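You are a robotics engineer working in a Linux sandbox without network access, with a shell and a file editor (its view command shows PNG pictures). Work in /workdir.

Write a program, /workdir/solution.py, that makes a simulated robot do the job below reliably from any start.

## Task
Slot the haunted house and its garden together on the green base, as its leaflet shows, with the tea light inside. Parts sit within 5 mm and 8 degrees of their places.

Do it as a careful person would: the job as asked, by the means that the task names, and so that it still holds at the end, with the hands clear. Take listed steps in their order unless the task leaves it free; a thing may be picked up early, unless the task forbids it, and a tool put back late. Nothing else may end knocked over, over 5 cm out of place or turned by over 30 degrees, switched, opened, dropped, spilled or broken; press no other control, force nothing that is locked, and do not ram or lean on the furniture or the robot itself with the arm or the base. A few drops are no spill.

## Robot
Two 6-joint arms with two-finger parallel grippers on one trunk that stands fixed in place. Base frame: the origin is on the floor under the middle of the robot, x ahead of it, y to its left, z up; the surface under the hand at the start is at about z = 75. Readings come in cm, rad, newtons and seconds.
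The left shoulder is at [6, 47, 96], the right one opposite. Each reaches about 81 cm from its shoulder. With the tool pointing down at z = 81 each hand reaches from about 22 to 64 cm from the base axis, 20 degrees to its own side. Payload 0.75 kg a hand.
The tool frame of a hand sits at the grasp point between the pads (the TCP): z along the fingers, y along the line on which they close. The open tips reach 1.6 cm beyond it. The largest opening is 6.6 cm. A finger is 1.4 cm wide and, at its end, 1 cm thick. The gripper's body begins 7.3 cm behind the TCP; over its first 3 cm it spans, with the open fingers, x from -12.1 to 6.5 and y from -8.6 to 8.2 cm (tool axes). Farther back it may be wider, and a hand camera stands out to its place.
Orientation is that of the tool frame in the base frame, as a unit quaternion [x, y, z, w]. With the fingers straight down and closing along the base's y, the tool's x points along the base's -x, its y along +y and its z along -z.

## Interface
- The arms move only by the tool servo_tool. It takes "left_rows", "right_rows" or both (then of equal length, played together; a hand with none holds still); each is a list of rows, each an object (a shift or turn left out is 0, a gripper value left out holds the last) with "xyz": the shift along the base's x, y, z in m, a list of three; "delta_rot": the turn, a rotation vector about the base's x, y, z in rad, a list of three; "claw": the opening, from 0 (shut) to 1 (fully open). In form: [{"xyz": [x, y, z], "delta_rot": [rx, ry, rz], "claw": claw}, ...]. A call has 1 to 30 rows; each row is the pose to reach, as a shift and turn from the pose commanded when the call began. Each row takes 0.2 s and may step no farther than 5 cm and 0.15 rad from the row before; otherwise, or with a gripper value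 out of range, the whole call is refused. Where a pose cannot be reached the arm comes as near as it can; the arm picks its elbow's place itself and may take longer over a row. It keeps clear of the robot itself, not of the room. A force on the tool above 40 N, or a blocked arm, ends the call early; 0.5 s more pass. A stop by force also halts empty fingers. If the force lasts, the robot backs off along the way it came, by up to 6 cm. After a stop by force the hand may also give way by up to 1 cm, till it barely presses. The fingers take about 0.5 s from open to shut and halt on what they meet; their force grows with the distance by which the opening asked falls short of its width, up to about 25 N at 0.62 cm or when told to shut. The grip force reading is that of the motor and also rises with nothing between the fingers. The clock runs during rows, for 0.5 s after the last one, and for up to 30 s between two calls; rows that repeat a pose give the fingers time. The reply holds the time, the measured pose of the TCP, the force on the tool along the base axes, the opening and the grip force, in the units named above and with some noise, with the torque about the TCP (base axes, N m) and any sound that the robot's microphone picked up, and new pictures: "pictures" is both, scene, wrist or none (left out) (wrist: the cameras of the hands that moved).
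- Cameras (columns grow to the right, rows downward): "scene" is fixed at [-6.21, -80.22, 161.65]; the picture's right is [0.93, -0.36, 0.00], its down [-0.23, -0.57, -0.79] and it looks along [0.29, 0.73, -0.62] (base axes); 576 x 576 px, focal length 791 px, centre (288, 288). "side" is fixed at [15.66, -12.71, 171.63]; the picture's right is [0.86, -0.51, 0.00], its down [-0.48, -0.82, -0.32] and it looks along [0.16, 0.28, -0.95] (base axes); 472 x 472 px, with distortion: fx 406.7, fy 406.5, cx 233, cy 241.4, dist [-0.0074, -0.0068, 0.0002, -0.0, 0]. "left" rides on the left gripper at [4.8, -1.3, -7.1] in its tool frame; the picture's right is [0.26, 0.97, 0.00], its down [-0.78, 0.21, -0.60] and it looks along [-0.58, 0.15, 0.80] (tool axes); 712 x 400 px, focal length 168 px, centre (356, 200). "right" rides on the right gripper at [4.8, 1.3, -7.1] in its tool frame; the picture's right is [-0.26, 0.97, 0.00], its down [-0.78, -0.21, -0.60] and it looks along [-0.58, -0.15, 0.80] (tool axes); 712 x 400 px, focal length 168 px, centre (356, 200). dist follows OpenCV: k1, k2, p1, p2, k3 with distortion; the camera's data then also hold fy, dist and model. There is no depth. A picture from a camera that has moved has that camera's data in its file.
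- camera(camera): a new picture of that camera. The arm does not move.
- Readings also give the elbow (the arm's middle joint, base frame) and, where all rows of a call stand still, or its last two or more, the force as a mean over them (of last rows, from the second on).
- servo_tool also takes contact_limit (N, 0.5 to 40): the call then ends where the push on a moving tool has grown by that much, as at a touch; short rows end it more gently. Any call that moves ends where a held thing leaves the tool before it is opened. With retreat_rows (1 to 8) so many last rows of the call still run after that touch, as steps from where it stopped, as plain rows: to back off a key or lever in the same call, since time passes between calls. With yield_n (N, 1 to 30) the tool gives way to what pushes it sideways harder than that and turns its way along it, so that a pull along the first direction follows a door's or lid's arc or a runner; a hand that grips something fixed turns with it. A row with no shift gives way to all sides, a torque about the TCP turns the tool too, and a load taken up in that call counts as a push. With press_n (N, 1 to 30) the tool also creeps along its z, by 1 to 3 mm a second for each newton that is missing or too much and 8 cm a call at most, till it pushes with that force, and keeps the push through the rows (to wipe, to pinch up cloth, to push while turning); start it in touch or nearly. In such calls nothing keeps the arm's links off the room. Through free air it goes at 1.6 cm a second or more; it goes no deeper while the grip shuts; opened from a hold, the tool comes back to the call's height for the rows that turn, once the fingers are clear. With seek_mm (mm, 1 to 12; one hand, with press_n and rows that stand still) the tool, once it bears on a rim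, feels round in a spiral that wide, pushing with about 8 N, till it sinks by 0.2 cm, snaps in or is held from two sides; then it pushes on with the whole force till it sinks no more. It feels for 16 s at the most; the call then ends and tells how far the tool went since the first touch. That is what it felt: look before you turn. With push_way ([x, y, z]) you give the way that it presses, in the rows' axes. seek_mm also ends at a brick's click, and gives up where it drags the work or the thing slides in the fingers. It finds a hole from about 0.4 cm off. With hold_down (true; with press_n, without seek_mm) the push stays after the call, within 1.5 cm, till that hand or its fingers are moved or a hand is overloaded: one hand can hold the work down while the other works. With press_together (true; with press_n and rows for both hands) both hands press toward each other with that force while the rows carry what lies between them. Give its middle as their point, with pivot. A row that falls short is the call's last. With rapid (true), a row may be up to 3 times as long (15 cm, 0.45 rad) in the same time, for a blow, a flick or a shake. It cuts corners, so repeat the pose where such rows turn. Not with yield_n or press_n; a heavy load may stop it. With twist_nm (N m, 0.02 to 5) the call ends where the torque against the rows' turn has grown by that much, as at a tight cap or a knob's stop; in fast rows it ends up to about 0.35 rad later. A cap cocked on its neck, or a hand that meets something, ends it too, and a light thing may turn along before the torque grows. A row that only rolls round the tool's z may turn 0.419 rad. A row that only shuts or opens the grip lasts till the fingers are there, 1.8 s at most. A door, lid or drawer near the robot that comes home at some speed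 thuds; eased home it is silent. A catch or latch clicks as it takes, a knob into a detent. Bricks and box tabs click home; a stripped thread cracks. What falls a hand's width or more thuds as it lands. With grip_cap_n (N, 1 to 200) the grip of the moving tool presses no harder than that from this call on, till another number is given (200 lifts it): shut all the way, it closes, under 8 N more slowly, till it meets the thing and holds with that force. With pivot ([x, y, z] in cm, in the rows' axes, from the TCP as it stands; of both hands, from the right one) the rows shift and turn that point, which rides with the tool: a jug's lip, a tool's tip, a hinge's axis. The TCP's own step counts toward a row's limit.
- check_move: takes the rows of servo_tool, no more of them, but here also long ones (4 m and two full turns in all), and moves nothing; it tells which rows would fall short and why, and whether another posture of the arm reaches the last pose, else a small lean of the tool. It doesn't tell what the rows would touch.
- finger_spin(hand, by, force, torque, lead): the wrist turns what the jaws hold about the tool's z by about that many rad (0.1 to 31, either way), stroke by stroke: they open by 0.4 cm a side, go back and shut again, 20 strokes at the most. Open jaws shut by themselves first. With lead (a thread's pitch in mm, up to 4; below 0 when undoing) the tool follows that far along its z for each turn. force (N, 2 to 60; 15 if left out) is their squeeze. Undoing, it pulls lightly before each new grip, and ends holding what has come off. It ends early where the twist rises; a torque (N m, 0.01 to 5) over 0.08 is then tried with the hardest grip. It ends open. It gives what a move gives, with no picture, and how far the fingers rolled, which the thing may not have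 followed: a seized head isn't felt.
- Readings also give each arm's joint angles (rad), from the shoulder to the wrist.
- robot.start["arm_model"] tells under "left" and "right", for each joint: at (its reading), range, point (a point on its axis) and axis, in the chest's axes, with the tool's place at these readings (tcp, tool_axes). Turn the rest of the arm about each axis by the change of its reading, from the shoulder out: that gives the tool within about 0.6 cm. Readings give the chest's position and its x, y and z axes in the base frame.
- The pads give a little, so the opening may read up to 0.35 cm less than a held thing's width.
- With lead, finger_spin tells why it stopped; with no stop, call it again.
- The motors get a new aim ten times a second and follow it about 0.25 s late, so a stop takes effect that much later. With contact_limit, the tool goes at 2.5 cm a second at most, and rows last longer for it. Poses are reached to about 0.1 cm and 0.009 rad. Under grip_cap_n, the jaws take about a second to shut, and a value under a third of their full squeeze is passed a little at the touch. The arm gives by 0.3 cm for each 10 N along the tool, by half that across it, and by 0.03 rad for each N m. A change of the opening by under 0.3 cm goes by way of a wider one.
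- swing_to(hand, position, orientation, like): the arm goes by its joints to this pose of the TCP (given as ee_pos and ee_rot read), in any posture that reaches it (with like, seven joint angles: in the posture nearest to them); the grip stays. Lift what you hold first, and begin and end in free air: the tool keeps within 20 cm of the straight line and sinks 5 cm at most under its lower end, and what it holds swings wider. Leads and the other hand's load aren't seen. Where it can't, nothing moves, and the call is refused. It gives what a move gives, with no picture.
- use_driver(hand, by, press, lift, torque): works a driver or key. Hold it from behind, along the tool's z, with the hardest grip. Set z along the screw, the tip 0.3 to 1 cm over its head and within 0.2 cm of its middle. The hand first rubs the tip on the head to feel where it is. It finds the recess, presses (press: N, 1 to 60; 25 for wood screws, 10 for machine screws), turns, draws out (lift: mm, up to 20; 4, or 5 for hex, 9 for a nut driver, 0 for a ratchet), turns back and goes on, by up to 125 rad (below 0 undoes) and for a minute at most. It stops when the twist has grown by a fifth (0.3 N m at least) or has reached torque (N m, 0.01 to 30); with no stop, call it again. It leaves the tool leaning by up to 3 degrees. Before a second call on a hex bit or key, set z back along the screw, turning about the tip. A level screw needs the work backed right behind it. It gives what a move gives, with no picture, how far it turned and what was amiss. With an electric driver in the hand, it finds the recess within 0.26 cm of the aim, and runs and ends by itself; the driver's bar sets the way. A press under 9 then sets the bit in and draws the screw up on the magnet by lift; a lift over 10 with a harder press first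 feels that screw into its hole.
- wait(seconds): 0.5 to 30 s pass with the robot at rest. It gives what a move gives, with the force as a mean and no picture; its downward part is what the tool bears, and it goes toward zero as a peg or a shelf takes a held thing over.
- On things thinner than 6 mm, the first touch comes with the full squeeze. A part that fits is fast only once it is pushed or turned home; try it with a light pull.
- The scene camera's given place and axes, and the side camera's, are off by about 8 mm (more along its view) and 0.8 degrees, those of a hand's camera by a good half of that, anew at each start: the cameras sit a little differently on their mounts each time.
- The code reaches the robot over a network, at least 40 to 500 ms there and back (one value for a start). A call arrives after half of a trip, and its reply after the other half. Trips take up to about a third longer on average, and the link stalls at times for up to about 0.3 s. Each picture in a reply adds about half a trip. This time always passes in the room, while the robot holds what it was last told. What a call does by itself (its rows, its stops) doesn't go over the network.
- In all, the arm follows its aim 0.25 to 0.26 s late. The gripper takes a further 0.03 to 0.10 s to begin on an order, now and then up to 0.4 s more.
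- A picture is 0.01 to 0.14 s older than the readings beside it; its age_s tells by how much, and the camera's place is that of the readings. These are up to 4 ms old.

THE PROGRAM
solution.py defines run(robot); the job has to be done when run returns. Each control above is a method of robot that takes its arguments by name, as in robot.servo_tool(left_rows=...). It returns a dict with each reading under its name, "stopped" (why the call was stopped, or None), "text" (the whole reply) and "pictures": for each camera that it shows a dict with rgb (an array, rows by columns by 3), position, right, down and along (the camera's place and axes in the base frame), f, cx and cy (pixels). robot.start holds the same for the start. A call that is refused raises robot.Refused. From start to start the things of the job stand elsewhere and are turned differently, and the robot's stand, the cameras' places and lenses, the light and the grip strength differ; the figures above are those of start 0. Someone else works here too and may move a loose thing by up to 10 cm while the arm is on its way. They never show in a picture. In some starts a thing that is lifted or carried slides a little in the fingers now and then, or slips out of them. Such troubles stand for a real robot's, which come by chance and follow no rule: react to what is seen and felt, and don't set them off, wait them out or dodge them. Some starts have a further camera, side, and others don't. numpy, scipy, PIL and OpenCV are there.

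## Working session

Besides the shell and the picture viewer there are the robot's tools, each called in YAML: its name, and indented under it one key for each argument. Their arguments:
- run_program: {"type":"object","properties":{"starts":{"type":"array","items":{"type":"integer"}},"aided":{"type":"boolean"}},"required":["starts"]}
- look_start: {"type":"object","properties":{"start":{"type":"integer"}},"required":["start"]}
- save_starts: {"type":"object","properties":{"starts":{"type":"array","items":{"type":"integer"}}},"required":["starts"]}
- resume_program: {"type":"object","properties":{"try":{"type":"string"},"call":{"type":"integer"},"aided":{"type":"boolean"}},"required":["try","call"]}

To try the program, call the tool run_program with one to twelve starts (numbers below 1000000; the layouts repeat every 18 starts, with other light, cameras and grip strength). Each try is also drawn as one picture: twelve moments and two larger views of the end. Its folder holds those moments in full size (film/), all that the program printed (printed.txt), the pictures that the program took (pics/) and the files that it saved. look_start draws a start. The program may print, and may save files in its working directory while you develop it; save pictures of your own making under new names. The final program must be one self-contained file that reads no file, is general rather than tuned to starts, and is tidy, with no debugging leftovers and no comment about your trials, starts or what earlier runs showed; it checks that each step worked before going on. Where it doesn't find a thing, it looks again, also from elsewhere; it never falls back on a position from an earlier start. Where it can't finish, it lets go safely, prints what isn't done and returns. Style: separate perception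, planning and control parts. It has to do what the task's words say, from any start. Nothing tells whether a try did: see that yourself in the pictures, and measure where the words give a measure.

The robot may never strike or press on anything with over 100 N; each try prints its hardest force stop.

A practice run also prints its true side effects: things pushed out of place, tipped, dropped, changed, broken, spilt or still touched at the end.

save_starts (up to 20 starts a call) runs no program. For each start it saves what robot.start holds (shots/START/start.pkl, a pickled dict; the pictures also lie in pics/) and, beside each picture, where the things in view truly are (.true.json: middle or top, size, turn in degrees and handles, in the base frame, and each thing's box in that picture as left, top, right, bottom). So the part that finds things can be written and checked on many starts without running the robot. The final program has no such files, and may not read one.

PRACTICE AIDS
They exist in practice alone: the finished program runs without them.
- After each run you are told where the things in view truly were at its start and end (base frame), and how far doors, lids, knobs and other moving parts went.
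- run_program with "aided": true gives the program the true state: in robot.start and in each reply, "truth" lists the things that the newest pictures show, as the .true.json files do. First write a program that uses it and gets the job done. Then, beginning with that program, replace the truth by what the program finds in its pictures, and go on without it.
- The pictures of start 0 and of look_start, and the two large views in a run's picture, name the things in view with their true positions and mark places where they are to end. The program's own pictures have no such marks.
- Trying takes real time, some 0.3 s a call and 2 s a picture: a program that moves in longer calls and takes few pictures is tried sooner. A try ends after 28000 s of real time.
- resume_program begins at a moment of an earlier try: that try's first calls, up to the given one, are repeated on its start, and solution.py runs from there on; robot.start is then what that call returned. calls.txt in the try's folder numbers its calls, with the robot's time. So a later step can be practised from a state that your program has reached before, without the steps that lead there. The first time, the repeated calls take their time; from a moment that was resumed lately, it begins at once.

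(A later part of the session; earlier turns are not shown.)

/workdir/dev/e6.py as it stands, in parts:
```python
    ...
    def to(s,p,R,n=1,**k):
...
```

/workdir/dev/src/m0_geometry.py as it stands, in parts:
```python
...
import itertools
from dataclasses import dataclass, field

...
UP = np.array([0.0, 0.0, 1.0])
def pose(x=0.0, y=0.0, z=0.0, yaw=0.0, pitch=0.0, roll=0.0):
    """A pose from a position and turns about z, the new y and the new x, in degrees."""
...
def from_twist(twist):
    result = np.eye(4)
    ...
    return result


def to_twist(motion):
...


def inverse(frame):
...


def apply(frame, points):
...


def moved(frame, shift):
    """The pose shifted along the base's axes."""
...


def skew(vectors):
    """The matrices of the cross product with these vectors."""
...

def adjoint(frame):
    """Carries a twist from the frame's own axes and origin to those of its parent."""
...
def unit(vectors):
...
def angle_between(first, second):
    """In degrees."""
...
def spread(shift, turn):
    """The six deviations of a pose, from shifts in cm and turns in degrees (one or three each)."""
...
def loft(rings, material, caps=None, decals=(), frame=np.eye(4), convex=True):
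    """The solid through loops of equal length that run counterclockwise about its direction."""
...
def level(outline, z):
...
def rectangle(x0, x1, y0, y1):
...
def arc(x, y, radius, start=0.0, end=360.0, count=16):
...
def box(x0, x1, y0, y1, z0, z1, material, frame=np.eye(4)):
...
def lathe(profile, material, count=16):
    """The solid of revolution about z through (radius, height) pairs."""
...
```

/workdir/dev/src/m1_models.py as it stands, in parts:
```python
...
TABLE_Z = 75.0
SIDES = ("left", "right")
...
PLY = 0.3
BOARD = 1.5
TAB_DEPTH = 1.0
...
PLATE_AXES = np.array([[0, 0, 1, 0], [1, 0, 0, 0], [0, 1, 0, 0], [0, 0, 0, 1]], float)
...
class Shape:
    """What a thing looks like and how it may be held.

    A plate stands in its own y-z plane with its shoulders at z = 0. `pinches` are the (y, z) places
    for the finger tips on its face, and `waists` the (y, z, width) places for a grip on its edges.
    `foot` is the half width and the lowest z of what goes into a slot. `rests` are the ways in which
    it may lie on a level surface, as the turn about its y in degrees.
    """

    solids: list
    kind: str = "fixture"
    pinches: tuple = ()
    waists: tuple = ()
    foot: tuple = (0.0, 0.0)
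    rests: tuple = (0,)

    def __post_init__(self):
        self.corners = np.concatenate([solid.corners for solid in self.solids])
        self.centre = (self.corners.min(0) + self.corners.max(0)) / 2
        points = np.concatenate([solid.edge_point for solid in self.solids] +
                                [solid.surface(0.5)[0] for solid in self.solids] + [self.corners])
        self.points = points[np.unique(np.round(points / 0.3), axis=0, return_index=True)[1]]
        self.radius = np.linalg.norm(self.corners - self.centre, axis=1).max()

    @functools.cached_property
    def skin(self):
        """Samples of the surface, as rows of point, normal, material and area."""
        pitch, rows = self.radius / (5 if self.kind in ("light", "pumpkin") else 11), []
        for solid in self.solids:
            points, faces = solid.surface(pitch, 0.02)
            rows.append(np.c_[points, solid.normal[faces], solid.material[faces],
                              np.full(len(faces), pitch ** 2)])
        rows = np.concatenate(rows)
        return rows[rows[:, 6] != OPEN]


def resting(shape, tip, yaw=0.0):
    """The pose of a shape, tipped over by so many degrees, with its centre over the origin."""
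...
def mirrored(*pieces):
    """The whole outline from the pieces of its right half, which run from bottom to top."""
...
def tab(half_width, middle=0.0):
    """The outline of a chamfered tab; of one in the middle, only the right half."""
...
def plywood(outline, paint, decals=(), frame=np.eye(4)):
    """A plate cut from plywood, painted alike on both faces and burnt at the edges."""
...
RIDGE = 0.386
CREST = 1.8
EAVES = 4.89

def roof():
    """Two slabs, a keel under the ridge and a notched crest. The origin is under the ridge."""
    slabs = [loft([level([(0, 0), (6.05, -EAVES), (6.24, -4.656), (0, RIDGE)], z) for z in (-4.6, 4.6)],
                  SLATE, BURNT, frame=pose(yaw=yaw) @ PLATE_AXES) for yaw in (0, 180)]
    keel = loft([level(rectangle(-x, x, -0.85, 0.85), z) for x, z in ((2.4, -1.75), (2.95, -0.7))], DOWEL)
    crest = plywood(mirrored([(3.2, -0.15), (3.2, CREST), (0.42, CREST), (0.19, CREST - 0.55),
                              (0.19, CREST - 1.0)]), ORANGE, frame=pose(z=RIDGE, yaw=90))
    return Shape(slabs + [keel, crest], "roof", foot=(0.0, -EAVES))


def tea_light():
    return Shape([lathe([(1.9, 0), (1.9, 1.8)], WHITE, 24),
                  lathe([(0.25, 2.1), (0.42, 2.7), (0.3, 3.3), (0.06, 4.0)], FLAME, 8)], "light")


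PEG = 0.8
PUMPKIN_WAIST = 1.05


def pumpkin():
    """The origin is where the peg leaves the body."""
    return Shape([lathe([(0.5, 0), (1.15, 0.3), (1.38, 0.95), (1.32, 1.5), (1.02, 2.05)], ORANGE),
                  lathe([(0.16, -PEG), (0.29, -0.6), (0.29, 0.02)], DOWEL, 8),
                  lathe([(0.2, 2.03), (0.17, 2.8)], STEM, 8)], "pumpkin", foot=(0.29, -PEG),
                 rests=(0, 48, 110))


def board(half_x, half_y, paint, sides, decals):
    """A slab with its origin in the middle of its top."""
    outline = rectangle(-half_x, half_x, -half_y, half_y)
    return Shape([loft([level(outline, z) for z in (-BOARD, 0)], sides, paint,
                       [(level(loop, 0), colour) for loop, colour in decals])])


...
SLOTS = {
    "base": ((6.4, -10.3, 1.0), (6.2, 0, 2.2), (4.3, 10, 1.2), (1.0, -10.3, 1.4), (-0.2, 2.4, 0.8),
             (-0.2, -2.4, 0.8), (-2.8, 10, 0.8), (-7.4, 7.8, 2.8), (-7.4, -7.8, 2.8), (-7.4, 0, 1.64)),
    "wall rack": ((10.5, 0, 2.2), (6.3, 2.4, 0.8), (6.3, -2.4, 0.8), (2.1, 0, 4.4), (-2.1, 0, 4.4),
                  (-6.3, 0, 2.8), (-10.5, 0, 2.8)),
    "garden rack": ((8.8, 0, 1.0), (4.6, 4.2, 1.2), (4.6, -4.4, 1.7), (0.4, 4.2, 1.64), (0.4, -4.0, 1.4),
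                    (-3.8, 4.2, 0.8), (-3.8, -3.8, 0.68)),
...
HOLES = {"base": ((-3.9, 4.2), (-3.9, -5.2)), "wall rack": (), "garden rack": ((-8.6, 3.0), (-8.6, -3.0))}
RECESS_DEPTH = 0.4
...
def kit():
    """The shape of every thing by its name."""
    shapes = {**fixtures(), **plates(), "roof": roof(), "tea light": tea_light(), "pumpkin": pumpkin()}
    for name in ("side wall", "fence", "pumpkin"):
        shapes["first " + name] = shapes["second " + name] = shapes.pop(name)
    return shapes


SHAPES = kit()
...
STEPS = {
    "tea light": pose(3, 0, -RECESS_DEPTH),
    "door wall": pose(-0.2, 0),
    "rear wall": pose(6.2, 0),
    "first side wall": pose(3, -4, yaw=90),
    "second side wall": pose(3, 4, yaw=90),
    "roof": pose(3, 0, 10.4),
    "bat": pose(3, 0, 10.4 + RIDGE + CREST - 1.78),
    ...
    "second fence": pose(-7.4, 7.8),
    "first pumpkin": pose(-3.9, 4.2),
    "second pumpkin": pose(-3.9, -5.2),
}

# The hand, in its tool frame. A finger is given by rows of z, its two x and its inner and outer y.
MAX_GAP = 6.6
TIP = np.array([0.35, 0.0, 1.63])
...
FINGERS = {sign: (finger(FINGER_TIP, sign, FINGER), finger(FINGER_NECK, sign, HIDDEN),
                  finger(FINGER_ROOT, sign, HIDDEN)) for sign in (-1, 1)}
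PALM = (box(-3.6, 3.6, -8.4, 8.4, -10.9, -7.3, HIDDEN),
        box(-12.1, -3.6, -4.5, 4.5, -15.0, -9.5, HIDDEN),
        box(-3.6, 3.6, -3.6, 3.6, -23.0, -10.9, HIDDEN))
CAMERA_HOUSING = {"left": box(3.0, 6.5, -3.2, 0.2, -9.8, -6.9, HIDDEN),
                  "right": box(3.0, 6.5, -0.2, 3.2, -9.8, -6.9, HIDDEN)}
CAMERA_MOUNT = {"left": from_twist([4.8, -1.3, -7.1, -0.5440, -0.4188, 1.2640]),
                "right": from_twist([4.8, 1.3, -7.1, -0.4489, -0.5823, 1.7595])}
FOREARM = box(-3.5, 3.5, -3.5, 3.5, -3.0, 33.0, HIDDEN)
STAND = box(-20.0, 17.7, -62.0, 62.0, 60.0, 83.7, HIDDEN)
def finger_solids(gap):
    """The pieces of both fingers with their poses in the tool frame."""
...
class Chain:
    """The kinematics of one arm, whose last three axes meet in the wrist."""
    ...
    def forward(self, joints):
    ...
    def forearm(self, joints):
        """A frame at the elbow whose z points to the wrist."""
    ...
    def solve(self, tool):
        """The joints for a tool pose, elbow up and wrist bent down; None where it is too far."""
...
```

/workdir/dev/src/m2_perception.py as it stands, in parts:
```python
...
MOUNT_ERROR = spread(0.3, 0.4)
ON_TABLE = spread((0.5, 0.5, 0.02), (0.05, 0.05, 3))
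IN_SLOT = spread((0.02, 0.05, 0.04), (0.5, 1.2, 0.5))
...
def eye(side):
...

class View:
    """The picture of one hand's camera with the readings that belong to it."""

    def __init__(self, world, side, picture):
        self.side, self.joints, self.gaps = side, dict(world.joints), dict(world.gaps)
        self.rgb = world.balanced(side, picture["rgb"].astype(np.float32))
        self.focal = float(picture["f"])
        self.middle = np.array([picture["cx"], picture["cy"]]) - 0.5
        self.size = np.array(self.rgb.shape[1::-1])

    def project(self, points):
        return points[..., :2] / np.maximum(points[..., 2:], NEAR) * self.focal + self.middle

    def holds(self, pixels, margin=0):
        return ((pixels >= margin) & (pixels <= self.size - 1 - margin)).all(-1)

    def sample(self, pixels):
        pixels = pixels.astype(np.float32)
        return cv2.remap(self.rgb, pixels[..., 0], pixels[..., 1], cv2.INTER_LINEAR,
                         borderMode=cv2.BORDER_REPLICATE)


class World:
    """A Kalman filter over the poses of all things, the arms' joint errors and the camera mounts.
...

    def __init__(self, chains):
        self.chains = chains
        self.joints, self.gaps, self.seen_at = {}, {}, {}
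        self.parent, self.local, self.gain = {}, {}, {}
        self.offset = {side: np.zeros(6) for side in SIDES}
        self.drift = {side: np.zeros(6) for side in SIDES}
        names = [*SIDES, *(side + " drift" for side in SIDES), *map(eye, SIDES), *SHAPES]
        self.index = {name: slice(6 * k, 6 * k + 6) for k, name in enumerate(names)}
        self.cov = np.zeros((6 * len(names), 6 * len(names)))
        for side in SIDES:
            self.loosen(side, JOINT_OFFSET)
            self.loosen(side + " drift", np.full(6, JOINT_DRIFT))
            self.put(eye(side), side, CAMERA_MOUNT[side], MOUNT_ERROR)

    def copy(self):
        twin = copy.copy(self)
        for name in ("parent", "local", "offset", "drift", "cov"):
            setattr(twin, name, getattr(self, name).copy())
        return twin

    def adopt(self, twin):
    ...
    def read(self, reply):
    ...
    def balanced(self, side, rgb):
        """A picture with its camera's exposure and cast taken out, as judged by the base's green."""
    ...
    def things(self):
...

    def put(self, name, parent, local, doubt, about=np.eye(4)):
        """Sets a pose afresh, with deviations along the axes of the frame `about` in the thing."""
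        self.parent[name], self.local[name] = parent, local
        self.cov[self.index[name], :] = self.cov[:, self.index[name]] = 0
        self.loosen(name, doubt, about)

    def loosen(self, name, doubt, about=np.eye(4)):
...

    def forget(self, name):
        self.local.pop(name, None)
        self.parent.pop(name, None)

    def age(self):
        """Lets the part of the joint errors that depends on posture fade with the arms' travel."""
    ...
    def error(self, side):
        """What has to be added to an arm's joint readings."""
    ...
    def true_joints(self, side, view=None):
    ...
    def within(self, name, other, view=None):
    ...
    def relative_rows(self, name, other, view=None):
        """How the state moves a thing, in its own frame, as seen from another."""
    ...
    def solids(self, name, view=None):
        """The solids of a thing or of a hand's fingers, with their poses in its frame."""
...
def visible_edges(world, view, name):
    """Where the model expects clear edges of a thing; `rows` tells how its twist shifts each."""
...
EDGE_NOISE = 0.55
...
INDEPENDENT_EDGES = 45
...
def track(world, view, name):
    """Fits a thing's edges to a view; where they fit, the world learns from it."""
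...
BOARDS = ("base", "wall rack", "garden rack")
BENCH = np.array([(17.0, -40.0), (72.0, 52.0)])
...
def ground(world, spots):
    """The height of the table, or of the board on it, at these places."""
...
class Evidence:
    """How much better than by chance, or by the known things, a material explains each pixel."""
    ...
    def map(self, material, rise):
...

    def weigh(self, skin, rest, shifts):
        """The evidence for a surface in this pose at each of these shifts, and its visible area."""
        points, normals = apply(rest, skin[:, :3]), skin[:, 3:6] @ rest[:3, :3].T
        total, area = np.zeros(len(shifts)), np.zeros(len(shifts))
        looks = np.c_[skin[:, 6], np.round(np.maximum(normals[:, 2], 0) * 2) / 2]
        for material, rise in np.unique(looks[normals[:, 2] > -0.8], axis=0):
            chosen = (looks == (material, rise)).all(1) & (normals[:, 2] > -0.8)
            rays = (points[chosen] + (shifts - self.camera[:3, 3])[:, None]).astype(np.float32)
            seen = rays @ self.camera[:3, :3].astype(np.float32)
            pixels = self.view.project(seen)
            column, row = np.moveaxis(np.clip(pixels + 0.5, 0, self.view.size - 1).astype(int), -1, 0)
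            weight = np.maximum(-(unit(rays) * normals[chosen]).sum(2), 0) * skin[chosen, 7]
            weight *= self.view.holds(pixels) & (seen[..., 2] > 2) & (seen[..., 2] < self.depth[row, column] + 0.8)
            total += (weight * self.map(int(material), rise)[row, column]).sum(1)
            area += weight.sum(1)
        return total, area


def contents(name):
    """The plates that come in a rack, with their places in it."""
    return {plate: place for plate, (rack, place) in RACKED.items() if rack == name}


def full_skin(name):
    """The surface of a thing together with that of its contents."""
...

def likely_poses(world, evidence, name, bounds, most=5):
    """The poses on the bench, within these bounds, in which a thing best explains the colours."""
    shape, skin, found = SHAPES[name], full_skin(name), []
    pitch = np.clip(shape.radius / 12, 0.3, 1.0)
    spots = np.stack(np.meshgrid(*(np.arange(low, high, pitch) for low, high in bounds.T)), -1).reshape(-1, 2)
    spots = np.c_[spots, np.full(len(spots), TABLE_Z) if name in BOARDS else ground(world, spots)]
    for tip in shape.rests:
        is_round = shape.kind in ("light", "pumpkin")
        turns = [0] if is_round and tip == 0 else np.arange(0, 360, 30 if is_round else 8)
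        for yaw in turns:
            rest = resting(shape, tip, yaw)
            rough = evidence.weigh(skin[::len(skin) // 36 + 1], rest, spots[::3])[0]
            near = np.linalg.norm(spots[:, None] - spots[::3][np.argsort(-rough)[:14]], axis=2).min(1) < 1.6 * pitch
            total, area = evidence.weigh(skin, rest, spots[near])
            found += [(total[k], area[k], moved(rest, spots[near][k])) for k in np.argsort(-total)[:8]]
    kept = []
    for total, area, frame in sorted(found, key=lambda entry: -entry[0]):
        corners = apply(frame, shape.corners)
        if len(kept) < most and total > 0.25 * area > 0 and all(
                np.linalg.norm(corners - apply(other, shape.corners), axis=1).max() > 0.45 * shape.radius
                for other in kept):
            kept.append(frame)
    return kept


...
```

```bash
cd /workdir && python3 - <<'EOF'
p='dev/src/m1_models.py';s=open(p).read()
s=s.replace('''        rows = np.concatenate(rows)
        return rows[rows[:, 6] != OPEN]
''','''        rows = np.concatenate(rows)
        for material in np.unique(rows[:, 6]):
            rows[rows[:, 6] == material, 7] /= max(np.mean(rows[:, 6] == material), 0.03) ** 0.35
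        return rows[rows[:, 6] != OPEN]
''').replace('"""Samples of the surface, as rows of point, normal, material and area."""','"""Samples of the surface as rows of point, normal, material and area; rare colours count more."""')
a=s.index('def roof():');b=s.index('def board(')
s=s[:a]+'''def roof():
    """Two slabs, a keel and a notched crest. The ridge runs along y, with the origin under it."""
    slabs = [loft([level([(0, 0), (6.05, -EAVES), (6.24, -4.656), (0, RIDGE)], z) for z in (-4.6, 4.6)],
                  SLATE, BURNT, frame=pose(yaw=yaw) @ PLATE_AXES) for yaw in (90, -90)]
    keel = loft([level(rectangle(-0.85, 0.85, -y, y), z) for y, z in ((2.4, -1.75), (2.95, -0.7))], DOWEL)
    crest = plywood(mirrored([(3.2, -0.1), (3.2, CREST), (0.42, CREST), (0.19, CREST - 0.55),
                              (0.19, CREST - 1.0)]), ORANGE, frame=pose(z=RIDGE))
    return Shape(slabs + [keel, crest], "roof", ((0, RIDGE + 0.35),))


def tea_light():
    return Shape([lathe([(1.9, 0), (1.9, 1.8)], WHITE, 24),
                  lathe([(0.25, 2.1), (0.42, 2.7), (0.3, 3.3), (0.06, 4.0)], FLAME, 8)],
                 "light", ((0, 1.3), (0, 1.6)), width=3.8)


PEG = 0.8


def pumpkin():
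    """The origin is where the peg leaves the body."""
    return Shape([lathe([(0.5, 0), (1.15, 0.3), (1.38, 0.95), (1.32, 1.5), (1.02, 2.05)], ORANGE),
                  lathe([(0.16, -PEG), (0.29, -0.6), (0.29, 0.02)], DOWEL, 8),
                  lathe([(0.2, 2.03), (0.17, 2.8)], STEM, 8)],
                 "pumpkin", ((0, 1.1),), foot=(0.29, -PEG), rests=(0, 48, 110), width=2.76)


'''+s[b:]
s=s.replace('''    rests: tuple = (0,)
''','''    rests: tuple = (0,)
    width: float = PLY

    @property
    def round(self):
        return self.kind in ("light", "pumpkin")
''').replace('''(5 if self.kind in ("light", "pumpkin") else 11)''','(5 if self.round else 11)')
s=s.replace("it may lie on a level surface, as the turn about its y in degrees.","it may lie on a level surface, as the turn about its y in degrees. `width` is what the fingers span.")
s=s.replace('"roof": pose(3, 0, 10.4),','"roof": pose(3, 0, 10.4, yaw=90),')
s=s.replace('''# The hand, in its tool frame.''','''# How far above its place a part first meets what guides it in, if not by the length of a tab.
ENTRY = {"tea light": RECESS_DEPTH, "first side wall": 6.85, "second side wall": 6.85, "roof": 1.8, "bat": 1.78,
         "tall tree": 5.3, "first pumpkin": PEG, "second pumpkin": PEG}

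# The hand, in its tool frame.''')
open(p,'w').write(s)

p='dev/src/m2_perception.py';s=open(p).read()
s=s.replace('''    def __init__(self, world, side, picture):
        self.side, self.joints, self.gaps = side, dict(world.joints), dict(world.gaps)
        self.rgb = world.balanced(side, picture["rgb"].astype(np.float32))
        self.focal = float(picture["f"])
        self.middle = np.array([picture["cx"], picture["cy"]]) - 0.5
        self.size = np.array(self.rgb.shape[1::-1])
''','''    def __init__(self, world, side, picture=None):
        self.side, self.joints, self.gaps = side, dict(world.joints), dict(world.gaps)
        self.focal, self.middle, self.size = world.lens[side]
        self.rgb = None if picture is None else world.balanced(side, picture["rgb"].astype(np.float32))
''').replace('"""The picture of one hand\'s camera with the readings that belong to it."""','"""The picture of one hand\'s camera, or a planned one, with the readings that belong to it."""')
s=s.replace('''    def __init__(self, chains):
        self.chains = chains
''','''    def __init__(self, start):
        chest = np.round(start["chest position"])
        self.chains = {side: Chain(start["arm_model"][side], chest) for side in SIDES}
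        self.lens = {side: lens_of(start["pictures"][side]) for side in SIDES}
''').replace('''            self.put(eye(side), side, CAMERA_MOUNT[side], MOUNT_ERROR)
''','''            self.put(eye(side), side, CAMERA_MOUNT[side], MOUNT_ERROR)
        self.read(start)
''').replace('''("parent", "local", "offset", "drift", "cov"):''','''("parent", "local", "offset", "drift", "cov", "joints", "gaps"):''')
s=s.replace('''class View:''','''def lens_of(picture):
    return (float(picture["f"]), np.array([picture["cx"], picture["cy"]]) - 0.5,
            np.array(picture["rgb"].shape[1::-1]))


class View:''')
s=s.replace('''    def put(self, name, parent''','''    def held(self, side):
        return next((name for name in self.things() if self.parent[name] == side), None)

    def supposing(self, side, joints):
        """A copy of the world in which an arm has truly got to these joints."""
        twin = self.copy()
        twin.joints[side] = joints - self.error(side)
        return twin

    def put(self, name, parent''')
s=s.replace('''    def forget(self, name):''','''    def attach(self, name, parent):
        """Gives a thing another parent and leaves it where it is."""
        rows, span = self.relative_rows(name, parent), self.index[name]
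        self.parent[name], self.local[name] = parent, self.within(name, parent)
        self.cov[span, :] = rows @ self.cov
        self.cov[:, span] = self.cov @ rows.T

    def forget(self, name):''')
a=s.index('    def weigh(self, skin');b=s.index('def contents(')
s=s[:a]+'''    def weigh(self, skin, rest, shifts, floor=-np.inf):
        """The evidence for a surface in this pose at each of these shifts, and its visible area."""
        points, normals = apply(rest, skin[:, :3]), skin[:, 3:6] @ rest[:3, :3].T
        result = np.zeros((2, len(shifts)))
        looks = np.where(normals[:, 2] > -0.8, 3 * skin[:, 6] + np.round(2 * np.maximum(normals[:, 2], 0)), -1)
        for look in np.unique(looks[looks >= 0]).astype(int):
            chosen = looks == look
            rays = (points[chosen] + (shifts - self.camera[:3, 3])[:, None]).astype(np.float32)
            seen = rays @ self.camera[:3, :3].astype(np.float32)
            pixels = self.view.project(seen)
            column, row = np.moveaxis(np.clip(pixels + 0.5, 0, self.view.size - 1).astype(int), -1, 0)
            weight = np.maximum(-(unit(rays) * normals[chosen]).sum(2), 0) * skin[chosen, 7]
            weight *= self.view.holds(pixels) & (seen[..., 2] > 2) & (seen[..., 2] < self.depth[row, column] + 0.8)
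            evidence = np.maximum(self.map(look // 3, look % 3 / 2)[row, column], floor)
            result += (weight * evidence).sum(1), weight.sum(1)
        return result


'''+s[b:]
s=s[:s.index('def likely_poses')]+'''def thinned(skin, count):
    return skin[np.random.default_rng(0).permutation(len(skin))[:count]]


def likely_poses(world, evidences, name, bounds, most=5):
    """The poses on the bench, within these bounds, in which a thing best explains the colours."""
    shape, skin, found = SHAPES[name], full_skin(name), []
    pitch = np.clip(shape.radius / 12, 0.3, 1.0)
    spots = np.stack(np.meshgrid(*(np.arange(low, high, pitch) for low, high in bounds.T)), -1).reshape(-1, 2)
    spots = np.c_[spots, np.full(len(spots), TABLE_Z) if name in BOARDS else ground(world, spots)]
    rough = sum(evidence.weigh(thinned(skin, 50), resting(shape, shape.rests[0], yaw), spots[::2], 0)[0]
                for evidence in evidences for yaw in ((0,) if shape.round else (0, 90)))
    near = np.zeros(len(spots), bool)
    for _ in range(4):
        distance = np.linalg.norm(spots - spots[::2][rough.argmax()], axis=1)
        near |= distance < 0.25 * shape.radius + 1.5 * pitch
        rough[distance[::2] < 0.5 * shape.radius + 1] = -1
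    skin = thinned(skin, 220)
    for tip in shape.rests:
        for yaw in np.arange(0, 360 if tip or not shape.round else 1, 20 if shape.round else 8):
            rest = resting(shape, tip, yaw)
            total, area = sum(evidence.weigh(skin, rest, spots[near]) for evidence in evidences)
            found += [(total[k], area[k], moved(rest, spots[near][k])) for k in np.argsort(-total)[:8]]
    kept = []
    for total, area, frame in sorted(found, key=lambda entry: -entry[0]):
        if len(kept) < most and total > 0.1 * area > 0 and all(
                mismatch(shape, frame, other) > 0.4 * shape.radius for other in kept):
            kept.append(frame)
    return kept


def mismatch(shape, first, second):
    """How far two poses of a shape are apart at most, apart from its symmetry."""
    points = shape.corners * [0, 0, 1] if shape.round else shape.corners
    return min(np.linalg.norm(apply(first @ pose(yaw=yaw), points) - apply(second, points), axis=1).max()
               for yaw in ((0,) if shape.kind == "fixture" else (0, 180)))


def lay(world, name, frame, shift=0.3, turn=5.0):
    """Enters a thing as lying at about this pose."""
    shape = SHAPES[name]
    centre = pose(*apply(frame, shape.centre))
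    wobble = {"pumpkin": 4.0, "plate": 4.0}.get(shape.kind, 0.08)
    doubt = spread((shift, shift, 0.02 + 0.03 * wobble), (wobble, wobble, turn))
    world.put(name, None, frame, doubt, inverse(frame) @ centre)
    for plate, place in contents(name).items():
        if plate not in world.local:
            world.put(plate, name, place, IN_SLOT)


def find(world, views, name, around=None, radius=13.0):
    """Searches views for a thing, all over the bench or around a place, and enters it if it is there."""
    shape, blank = SHAPES[name], world.copy()
    for thing in [name, *(plate for plate in contents(name) if world.parent.get(plate) == name)]:
        blank.forget(thing)
    bounds = BENCH if around is None else np.clip(around[:2] + [[-radius], [radius]], *BENCH)
    evidences, best = [Evidence(blank, view) for view in views], (0.0, None)
    for frame in likely_poses(blank, evidences, name, bounds):
        trial = blank.copy()
        lay(trial, name, frame, np.clip(shape.radius / 16, 0.3, 1.0), 12 if shape.round else 4)
        sightings = [track(trial, view, name) for view in views]
        amount = sum(sighting.amount for sighting in sightings)
        matched = sum(sighting.amount * sighting.share for sighting in sightings if sighting)
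        for evidence in evidences:
            evidence.camera = trial.frame(eye(evidence.view.side), evidence.view)
        total, area = sum(evidence.weigh(full_skin(name), trial.frame(name), np.zeros((1, 3)))[:, 0]
                          for evidence in evidences)
        if matched > max(0.45 * amount, 4 * shape.radius) and total > 0.3 * area:
            best = max(best, (total * matched / amount, trial), key=lambda entry: entry[0])
    if best[1] is not None:
        world.adopt(best[1])
    return best[1] is not None
'''
open(p,'w').write(s)
EOF
cat > dev/src/m3_planning.py <<'EOF'


# ==================================================================================================
# Planning
# ==================================================================================================

FREE = 2.5
STEEPEST = 52.0
TABLE = box(-50, 150, -150, 150, TABLE_Z - 10, TABLE_Z, HIDDEN)
UNSEEN = (box(0, 150, -150, 150, TABLE_Z, TABLE_Z + 13, HIDDEN), box(58, 150, -150, 150, TABLE_Z, 101, HIDDEN))
NEIGHBOURS = box(-20, 30, -60, -17, -BOARD, 3.0, HIDDEN)
GRIP_AXES = pose(yaw=90, roll=180)
HAND_DOWN = pose(yaw=180, roll=180)


def outline_points(solids, pitch):
    points = np.concatenate([np.r_[solid.corners, solid.edge_point] for solid in solids])
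    return points[np.unique(np.round(points / pitch), axis=0, return_index=True)[1]]


FINGER_POINTS = {sign: np.r_[FINGERS[sign][0].corners, outline_points(FINGERS[sign], 1.0)] for sign in (-1, 1)}
PALM_POINTS = {side: outline_points([*PALM, CAMERA_HOUSING[side]], 1.5) for side in SIDES}
FOREARM_POINTS = outline_points([FOREARM], 3.0)


def other(side):
    return SIDES[1 - SIDES.index(side)]


def reachable(chain, tool):
    """The joints for a tool pose, if they stay off their limits and off a straight elbow or wrist."""
    joints = chain.solve(tool)
    if joints is None or joints[4] < 0.3 or stretch(chain, tool) > 0.98:
        return None
    return joints if (np.abs(joints - chain.limits.mean(1)) < np.ptp(chain.limits, axis=1) / 2 - 0.14).all() else None


def stretch(chain, tool):
    """The share of the arm's length that a tool pose takes."""
    length = np.linalg.norm(chain.elbow - chain.shoulder) + np.linalg.norm(chain.wrist - chain.elbow)
    return np.linalg.norm(apply(tool @ inverse(chain.tool), chain.wrist) - chain.shoulder) / length


class Obstacles:
    """What one arm has to keep clear of: convex blocks, each with a margin, and points on the parts."""

    def __init__(self, world, side, without=None, with_other_arm=True):
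        self.side, self.chain = side, world.chains[side]
        self.blocks = [(np.eye(4), TABLE, 0.0), (np.eye(4), STAND, 1.0)]
        clouds = [np.zeros((1, 3))]
        if "leaflet" in world.local:
            self.blocks.append((inverse(world.frame("garden rack")), NEIGHBOURS, 0.0))
        else:
            self.blocks += [(np.eye(4), solid, 0.0) for solid in UNSEEN]
        for name in world.things():
            shape = SHAPES[name]
            if shape.kind == "fixture":
                self.blocks.append((inverse(world.frame(name)), shape.solids[0], 0.7 * (name == "leaflet")))
            elif name != without and world.parent[name] != side:
                clouds.append(apply(world.frame(name), shape.points))
        self.points = np.concatenate(clouds)
        self.tree = cKDTree(self.points)
        if with_other_arm:
            self.add_arm(world, other(side))

    def add_arm(self, world, side):
        tool = world.frame(side)
        pieces = finger_solids(world.gaps[side]) + [(solid, np.eye(4)) for solid in (*PALM, CAMERA_HOUSING[side])]
        self.blocks += [(inverse(tool @ local), solid, 0.5) for solid, local in pieces]
        self.blocks.append((inverse(world.chains[side].forearm(world.true_joints(side))), FOREARM, 1.5))

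    def _from_blocks(self, points):
        return min(solid.distance(apply(frame, points)).min() - margin for frame, solid, margin in self.blocks)

    def part_clearance(self, name, frame):
        points = apply(frame, SHAPES[name].points[::2])
        return min(self._from_blocks(points), self.tree.query(points, distance_upper_bound=6)[0].min())

    def clearance(self, joints, gap, also=np.zeros((0, 3))):
        """The least distance of hand and forearm from the obstacles and from some further points."""
        tool = self.chain.forward(joints)
        hand = np.concatenate([PALM_POINTS[self.side]] +
                              [FINGER_POINTS[sign] + [0, sign * gap / 2, 0] for sign in (-1, 1)])
        least = self._from_blocks(np.r_[apply(tool, hand), apply(self.chain.forearm(joints), FOREARM_POINTS)])
        points = apply(inverse(tool), np.r_[self.points, also])
        points = points[(np.abs(points - [-3, 0, -10]) < [14, 13, 16]).all(1)]
        if len(points):
            pieces = finger_solids(gap) + [(solid, np.eye(4)) for solid in (*PALM, CAMERA_HOUSING[self.side])]
            least = min(least, *(solid.distance(points - local[:3, 3]).min() for solid, local in pieces))
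        return least


class Traveller:
    """Finds ways through free air for one arm and what it holds."""

    def __init__(self, world, side, gap=None, with_other_arm=True):
        self.chain, self.start = world.chains[side], world.true_joints(side)
        self.gap = max(world.gaps[side], gap or 0)
        self.obstacles = Obstacles(world, side, with_other_arm=with_other_arm)
        self.load = world.held(side)
        self.grip = world.local.get(self.load)

    def clearance(self, joints):
        least = self.obstacles.clearance(joints, self.gap)
        if self.load:
            least = min(least, self.obstacles.part_clearance(self.load, self.chain.forward(joints) @ self.grip))
        return least

    def raised(self, tool, height):
        """The joints for a pose this much higher, drawn towards the shoulder where the reach is short."""
        inward = unit((self.chain.shoulder - tool[:3, 3]) * [1, 1, 0])
        for draw in (0, 0.05, 0.12, 0.25, 0.5):
            lifted = moved(tool, height * (UP + draw * inward))
            joints = self.chain.solve(lifted)
            if joints is not None and stretch(self.chain, lifted) < 0.988:
                return joints
        return None

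    def free_above(self, tool, least=0.0):
        """The joints for the lowest pose above a tool pose that lies in free air, or else the freest."""
        best = (-np.inf, None)
        for height in np.arange(least, least + 17, 1.0):
            joints = self.raised(tool, height)
            if joints is not None:
                best = max(best, (min(self.clearance(joints), FREE), joints), key=lambda entry: entry[0])
                if best[0] >= FREE:
                    break
        return best[1]

    def _is_clear(self, stations, needed):
        for start, end in zip(stations, stations[1:]):
            count = int(np.abs((end - start) * [60, 60, 45, 25, 25, 12]).max() / 1.5) + 2
            shares = np.random.default_rng(0).permutation(np.linspace(0, 1, count))
            if any(self.clearance(start + share * (end - start)) < needed for share in shares):
                return False
        return True

    def route(self, goal, detours=()):
        """Stations in joint space that lead to the goal, by way of higher poses if need be."""
        needed = min(FREE - 0.5, self.clearance(self.start) - 0.3, self.clearance(goal) - 0.3)
        ends = [self.chain.forward(joints) for joints in (self.start, goal)]
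        for between in [[]] + [[detour] for detour in detours]:
            for height in (0, 92, 97, 102, 108, 114):
                tops = [self.raised(tool, max(height - tool[2, 3], 0)) for tool in ends]
                if all(top is not None for top in tops):
                    stations = [self.start, tops[0], *between, tops[1], goal]
                    if self._is_clear(stations, needed):
                        return stations[1:]
        return None


def parking(chain):
    """The joints at which an arm is out of the other's way."""
    return chain.solve(moved(HAND_DOWN, chain.shoulder + [24, -np.sign(chain.shoulder[1]) * 8, 10]))


@dataclass
class Place:
    """A pose for a part, given in a parent, and the height above it at which the part is first guided."""

    parent: str
    local: np.ndarray
    entry: float = 0.0
    final: bool = False

    def frame(self, world):
        return world.frame(self.parent) @ self.local


def final_place(name):
    return Place("base", STEPS[name], ENTRY.get(name, TAB_DEPTH), True)


def opening(name, releasing=False):
    """The gap with which the fingers come to a part, or leave it."""
    shape = SHAPES[name]
    return min(MAX_GAP, shape.width + (1.1 if releasing else 2.4 if shape.round else 1.7))


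def grips(name):
    """The ways to hold a part, as the tool's pose in the part's frame and a cost."""
    shape = SHAPES[name]
    beyond = 0.5 if shape.round else 0.0
    limit = 100 if shape.kind == "pumpkin" else 45
    return [(pose(0, y, z, roll=tilt) @ GRIP_AXES @ pose(*(beyond * UP - TIP)), 0.7 * rank)
            for rank, (y, z) in enumerate(shape.pinches)
            for tilt in np.linspace(-limit, limit, 2 * (limit // 9) + 1)]


def spins(name):
    """The turns about its own z that leave a part as it is."""
    return [pose(yaw=yaw) for yaw in range(0, 360, 15 if SHAPES[name].round else 180)]


def levelled(name, frame):
    """The pose of a round part, spun so that its y is level."""
    rise = frame[2, :2]
    if SHAPES[name].round and np.linalg.norm(rise) > 0.2:
        return frame @ pose(yaw=np.degrees(np.arctan2(rise[1], rise[0])))
    return frame


class Handling:
    """Rates the ways in which the arms can take a part from a pose or leave it there."""

    def __init__(self, world, name, frame, taking):
        self.name, self.frame, self.chains = name, levelled(name, frame), world.chains
        self.gap = opening(name, not taking)
        self.obstacles = {side: Obstacles(world, side, name, with_other_arm=False) for side in SIDES}
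        self.own = apply(self.frame, SHAPES[name].points)
        self.spins, self.rated = spins(name), {}

    def postures(self, side, grip):
        """The spins at which an arm reaches a grip, each with a cost that leaves out the obstacles."""
        chain, found = self.chains[side], []
        for spin in self.spins:
            tool = self.frame @ spin @ grip
            lean = angle_between(tool[:3, 2], -UP)
            joints = reachable(chain, tool) if lean < STEEPEST and abs(tool[2, 1]) < 0.2 else None
            if joints is not None:
                cost = ((lean / 25) ** 2 + (tool[2, 1] / 0.1) ** 2 + 0.08 * joints[5] ** 2 +
                        (max(stretch(chain, tool) - 0.94, 0) / 0.03) ** 2 + (max(0.7 - joints[4], 0) / 0.3) ** 2)
                found.append((cost, joints, self.frame @ spin))
        return sorted(found, key=lambda entry: entry[0])

    def best(self, side, grip):
        """The least cost of a grip, and the part's pose with the spin that gives it."""
        key, best = (side, grip.tobytes()), (np.inf, None)
        if key not in self.rated:
            for cost, joints, frame in self.postures(side, grip):
                if cost < best[0]:
                    cost += self._crowding(side, joints, frame @ grip, best[0] - cost)
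                    best = min(best, (cost, frame), key=lambda entry: entry[0])
            self.rated[key] = best
        return self.rated[key]

    def _crowding(self, side, joints, tool, bound):
        obstacles, cost = self.obstacles[side], 0.0
        for height in (0, 1.5, 3.5, 6):
            joints = self.chains[side].solve(moved(tool, height * UP)) if height else joints
            if joints is None:
                return np.inf
            around = obstacles.clearance(joints, self.gap)
            if around < 0.1 or obstacles.clearance(joints, self.gap, self.own) < 0.03:
                return np.inf
            cost = max(cost, 5 * max(1.3 - around, 0) ** 2)
            if cost > bound:
                break
        return cost


def best_leg(source, target, choices):
    """The cheapest of the (side, grip, cost) choices that suits both ends, as (cost, side, grip)."""
    bounds = []
    for side, grip, cost in choices:
        ends = [end.postures(side, grip)[:1] for end in (source, target) if end]
        if all(ends):
            bounds.append((cost + sum(end[0][0] for end in ends), side, grip, cost))
    best = (np.inf, None, None)
    for bound, side, grip, cost in sorted(bounds, key=lambda entry: entry[0]):
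        if bound < best[0]:
            total = cost + sum(end.best(side, grip)[0] for end in (source, target) if end)
            best = min(best, (total, side, grip), key=lambda entry: entry[0])
    return best


def spare_slots(world, name):
    """Free slots of the base in which a plate can stand for a while."""
    half, lowest = SHAPES[name].foot
    obstacles = Obstacles(world, SIDES[0], name, with_other_arm=False)
    places = [Place("base", pose(x, y, -TAB_DEPTH - lowest), TAB_DEPTH)
              for x, y, length in sorted(SLOTS["base"], key=lambda slot: -slot[2]) if length >= half]
    return [place for place in places
            if obstacles.tree.query(apply(place.frame(world), SHAPES[name].points))[0].min() > 1.0]


def spare_ground(world, name, most=6):
    """Free, even spots on the boards where a part can lie for a while."""
    shape, found = SHAPES[name], []
    obstacles = Obstacles(world, SIDES[0], name, with_other_arm=False)
    support = 2.0 if shape.round else shape.radius - 1.5
    for board in BOARDS:
        half_x, half_y = SHAPES[board].corners.max(0)[:2] - support - 0.5
        pits = [(x, y + along) for x, y, half in SLOTS[board] for along in np.linspace(-half, half, 7)]
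        pits += [*HOLES[board], *([(3, 0), *arc(3, 0, 2)] if board == "base" else [])]
        for spot in itertools.product(np.arange(-half_x, half_x, 1.0), np.arange(-half_y, half_y, 1.0)):
            centre = apply(world.frame(board), [*spot, 1.5])
            room = obstacles.tree.query(centre)[0] - shape.radius
            if room > 1.5 and (not shape.round or np.linalg.norm(np.subtract(pits, spot), axis=1).min() > 1.9):
                far = max(np.linalg.norm(centre - world.chains[side].shoulder) for side in SIDES)
                found.append((far - 2 * min(room, 5), board, spot, centre))
    kept = []
    for _, board, spot, centre in sorted(found, key=lambda entry: entry[0]):
        if len(kept) < most and all(np.linalg.norm(centre - entry[2]) > 6 for entry in kept):
            kept.append((board, spot, centre))
    rests = [(48, yaw) for yaw in range(0, 360, 90)] if shape.kind == "pumpkin" else [(0, 0)]
    return [Place(board, pose(*spot) @ resting(shape, *rest)) for board, spot, _ in kept for rest in rests]


@dataclass
class Transfer:
    """One arm takes a part from `source` with a grip and leaves it at a place."""

    side: str
    grip: np.ndarray
    source: np.ndarray
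    place: Place


RELAY_COST = 7.0


def plan_transfer(world, name, sides=SIDES):
    """The next move of a part: to its final place or, where no grip serves both ends, to a spare one."""
    holder = world.parent[name] if world.parent[name] in SIDES else None
    any_grip = [(side, grip, cost) for side in SIDES for grip, cost in grips(name)]
    first = [(holder, inverse(world.local[name]), 0)] if holder else [way for way in any_grip if way[0] in sides]
    source = None if holder else Handling(world, name, world.frame(name), True)
    final = final_place(name)
    goal = Handling(world, name, final.frame(world), False)
    options = [(best_leg(source, goal, first), goal, final)]
    if options[0][0][0] > RELAY_COST + 4:
        for place in spare_slots(world, name) if SHAPES[name].kind == "plate" else spare_ground(world, name):
            stop = Handling(world, name, place.frame(world), True)
            cost, side, grip = best_leg(source, stop, first)
            if cost + RELAY_COST < min(option[0][0] for option in options):
                cost += RELAY_COST + min(best_leg(stop, goal, any_grip)[0], 1e3 if holder else np.inf)
                options.append(((cost, side, grip), stop, place))
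    (cost, side, grip), target, place = min(options, key=lambda option: option[0][0])
    if not np.isfinite(cost):
        return None
    local = inverse(world.frame(place.parent)) @ target.best(side, grip)[1]
    return Transfer(side, grip, source and source.best(side, grip)[1], replace(place, local=local))


def sight_line(side):
    """A frame at a hand's camera whose z points at the part of the picture that the fingers leave free."""
    return pose(*CAMERA_MOUNT[side][:3, 3], pitch=-12)


def viewpoints(world, side, target, obstacles, elevations=(25, 42, 60), distances=(17, 22, 29)):
    """For each direction, the nearest reachable and free pose from which a camera looks at a point."""
    for elevation, azimuth in itertools.product(elevations, range(0, 360, 30)):
        for distance, spin in itertools.product(distances, (180, 0, 90, -90)):
            sight = pose(*target, yaw=azimuth, pitch=-90 - elevation) @ pose(z=-distance, yaw=spin)
            joints = reachable(world.chains[side], sight @ inverse(sight_line(side)))
            if joints is not None and abs(joints[3]) < 1.7 and obstacles.clearance(joints, MAX_GAP) > FREE + 0.7:
                yield joints
                break


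def blur_left(world, side, joints, name):
    """How uncertain a part's corners would still be after a look from these joints."""
    twin = world.supposing(side, joints)
    twin.gaps[side] = MAX_GAP
    edges = visible_edges(twin, View(twin, side), name)
    weight = edges.weight * np.where(edges.known.all(1), 1, 0.5)
    weight *= min(1.0, INDEPENDENT_EDGES / (weight.sum() + 1e-9))
    shape = SHAPES[name]
    carry = adjoint(pose(*shape.centre))
    prior = carry @ np.diag(spread((0.3 if shape.round else 0.1, 0.3, 0.3), 4) ** 2) @ carry.T
    after = np.linalg.inv(np.linalg.inv(prior) + (edges.rows.T * weight) @ edges.rows / EDGE_NOISE ** 2)
    corners = shape.corners * [0, 0, 1] if shape.round else shape.corners
    pull = np.concatenate([np.broadcast_to(np.eye(3), (len(corners), 3, 3)), -skew(corners)], axis=2)
    return np.sqrt(np.einsum("nij,jk,nik->", pull, after, pull) / len(corners))


def best_viewpoints(world, side, name, obstacles):
    """Joints from which an arm can look at a part, the most telling first."""
    target, now = apply(world.frame(name), SHAPES[name].centre), world.true_joints(side)
    found = list(viewpoints(world, side, target, obstacles))
    if world.gaps[side] > MAX_GAP - 0.5 and obstacles.clearance(now, MAX_GAP) > FREE:
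        found.append(now)
    return sorted(found, key=lambda joints: blur_left(world, side, joints, name) + 0.004 * np.abs(joints - now).max())
EOF
sed -i 's/from dataclasses import dataclass, field/from dataclasses import dataclass, replace/' dev/src/m0_geometry.py
cat > dev/src/m4_control.py <<'EOF'


# ==================================================================================================
# Control
# ==================================================================================================

DEAD_BAND = np.array([5.5, 11.0, 6.5, 3.2, 2.7, 7.0]) / 1000
ENCODER_STEP = 0.00153
ROW_SHIFT, ROW_TURN, ROWS_PER_CALL = 3.5, 0.125, 24


class Arms:
    """Moves the arms by increments of their joints, and takes up the play of each joint as it reverses.

    `command` is the running estimate of the joints that the robot aims for, and `play` how far each
    joint's aim stands from the middle of its dead band.
    """

    def __init__(self, robot, world):
        self.robot, self.world, self.reply = robot, world, robot.start
        self.command = {side: world.joints[side].copy() for side in SIDES}
        self.play = {side: np.zeros(6) for side in SIDES}

    def _call(self, **arguments):
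        self.reply = self.robot.servo_tool(**arguments)
        self.world.read(self.reply)
        return self.reply

    def pictures(self, sides):
        """Views of the hands' cameras, with the arms at rest."""
        reply = self._call(pictures="wrist", **{side + "_rows": [{"xyz": [0, 0, 0]}] for side in sides})
        self.world.age()
        return [View(self.world, side, reply["pictures"][side]) for side in sides]

    def grip(self, side, gap):
        row = {"xyz": [0, 0, 0], "claw": float(np.clip(gap / MAX_GAP, 0, 1))}
        self._call(**{side + "_rows": [row] * 2})

    def _aims(self, side, path):
        """The joints to command so that the arm passes through the true joints of a path."""
        anchor = self.world.true_joints(side)
        base, play, aims = self.command[side] - self.play[side] - anchor, self.play[side], []
        for joints in path:
            moving = np.abs(joints - anchor) > 0.45 * ENCODER_STEP
            play = np.where(moving, np.sign(joints - anchor) * DEAD_BAND, play)
            anchor = np.where(moving, joints, anchor)
            aims.append(base + anchor + play)
        return aims

    def _rows(self, side, aims):
        """Rows that lead through these commanded joints, each with the joints that it commands."""
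        chain, last = self.world.chains[side], self.command[side]
        origin = chain.forward(last)
        for aim in aims:
            step = to_twist(inverse(chain.forward(last)) @ chain.forward(aim))
            count = int(max(np.linalg.norm(step[:3]) / 4.2, np.linalg.norm(step[3:]) / 0.14)) + 1
            for joints in np.linspace(last, aim, count + 1)[1:]:
                tool = chain.forward(joints)
                turn = Rotation.from_matrix(tool[:3, :3] @ origin[:3, :3].T).as_rotvec()
                yield {"xyz": list((tool[:3, 3] - origin[:3, 3]) / 100), "delta_rot": list(turn)}, joints
            last = aim

    def follow(self, side, path, gap=None, **options):
        """Takes an arm through true joints, one for each row. Returns whether nothing stopped it."""
        aims = self._aims(side, path)
        for first in range(0, len(aims), ROWS_PER_CALL):
            rows, commands = zip(*itertools.islice(self._rows(side, aims[first:first + ROWS_PER_CALL]), 30))
            if gap is not None:
                rows[0]["claw"] = float(np.clip(gap / MAX_GAP, 0, 1))
            before = self.world.joints[side]
            stopped = self._call(**{side + "_rows": list(rows)}, **options)["stopped"]
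            travel, sent = self.world.joints[side] - before, commands[-1] - self.command[side]
            if stopped:
                sent = travel + np.where(np.abs(travel) > ENCODER_STEP, np.sign(travel) * DEAD_BAND - self.play[side], 0)
            self.play[side] = self._play_after(side, commands, sent, travel, stopped)
            self.command[side] = self.command[side] + sent
            if stopped:
                return False
        return True

    def _play_after(self, side, commands, sent, travel, stopped):
        play = np.clip(self.play[side] + sent - travel, -DEAD_BAND, DEAD_BAND)
        if stopped:
            return play
        dragged = self.play[side]
        for change in np.diff([self.command[side], *commands], axis=0):
            dragged = np.clip(dragged + change, -DEAD_BAND, DEAD_BAND)
        return np.where(np.abs(travel) > 1.5 * ENCODER_STEP, dragged, play)

    def travel(self, side, stations, gap=None):
        """Goes through stations in joint space at an even pace, and ends gently."""
        chain, last, path = self.world.chains[side], self.world.true_joints(side), []
        for station in stations:
            fine = np.linspace(last, station, 25)
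            tools = [chain.forward(joints) for joints in fine]
            steps = [to_twist(inverse(first) @ second) for first, second in zip(tools, tools[1:])]
            rows = 24 * max(max(np.linalg.norm(step[:3]) / ROW_SHIFT, np.linalg.norm(step[3:]) / ROW_TURN)
                            for step in steps)
            if rows > 0.02:
                path += list(np.linspace(last, station, int(rows) + 2)[1:])
            last = station
        path = path or [last]
        if len(path) > 2:
            path.insert(-1, 0.3 * path[-2] + 0.7 * path[-1])
        return self.follow(side, path, gap)

    def line(self, side, tool, pace=1.0, **options):
        """Moves the tool straight to a pose, by `pace` cm a row."""
        chain, start = self.world.chains[side], self.world.frame(side)
        step = to_twist(inverse(start) @ tool)
        count = int(max(np.linalg.norm(step[:3]) / pace, np.linalg.norm(step[3:]) / 0.06)) + 1
        path = [chain.solve(start @ from_twist(step * share)) for share in np.linspace(0, 1, count + 1)[1:]]
        return all(joints is not None for joints in path) and self.follow(side, path, **options)

    def miss(self, side, tool, point):
        """The shift, at a point in the tool's frame, and the turn in degrees that are left to a pose."""
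        now = self.world.frame(side)
        turn = np.degrees(np.linalg.norm(to_twist(inverse(now) @ tool)[3:]))
        return apply(tool, point) - apply(now, point), turn

    def settle(self, side, tool, point=TIP, within=0.1, tries=4):
        """Corrects by the joint readings till a point that rides with the tool is where it should be."""
        for attempt in range(tries + 1):
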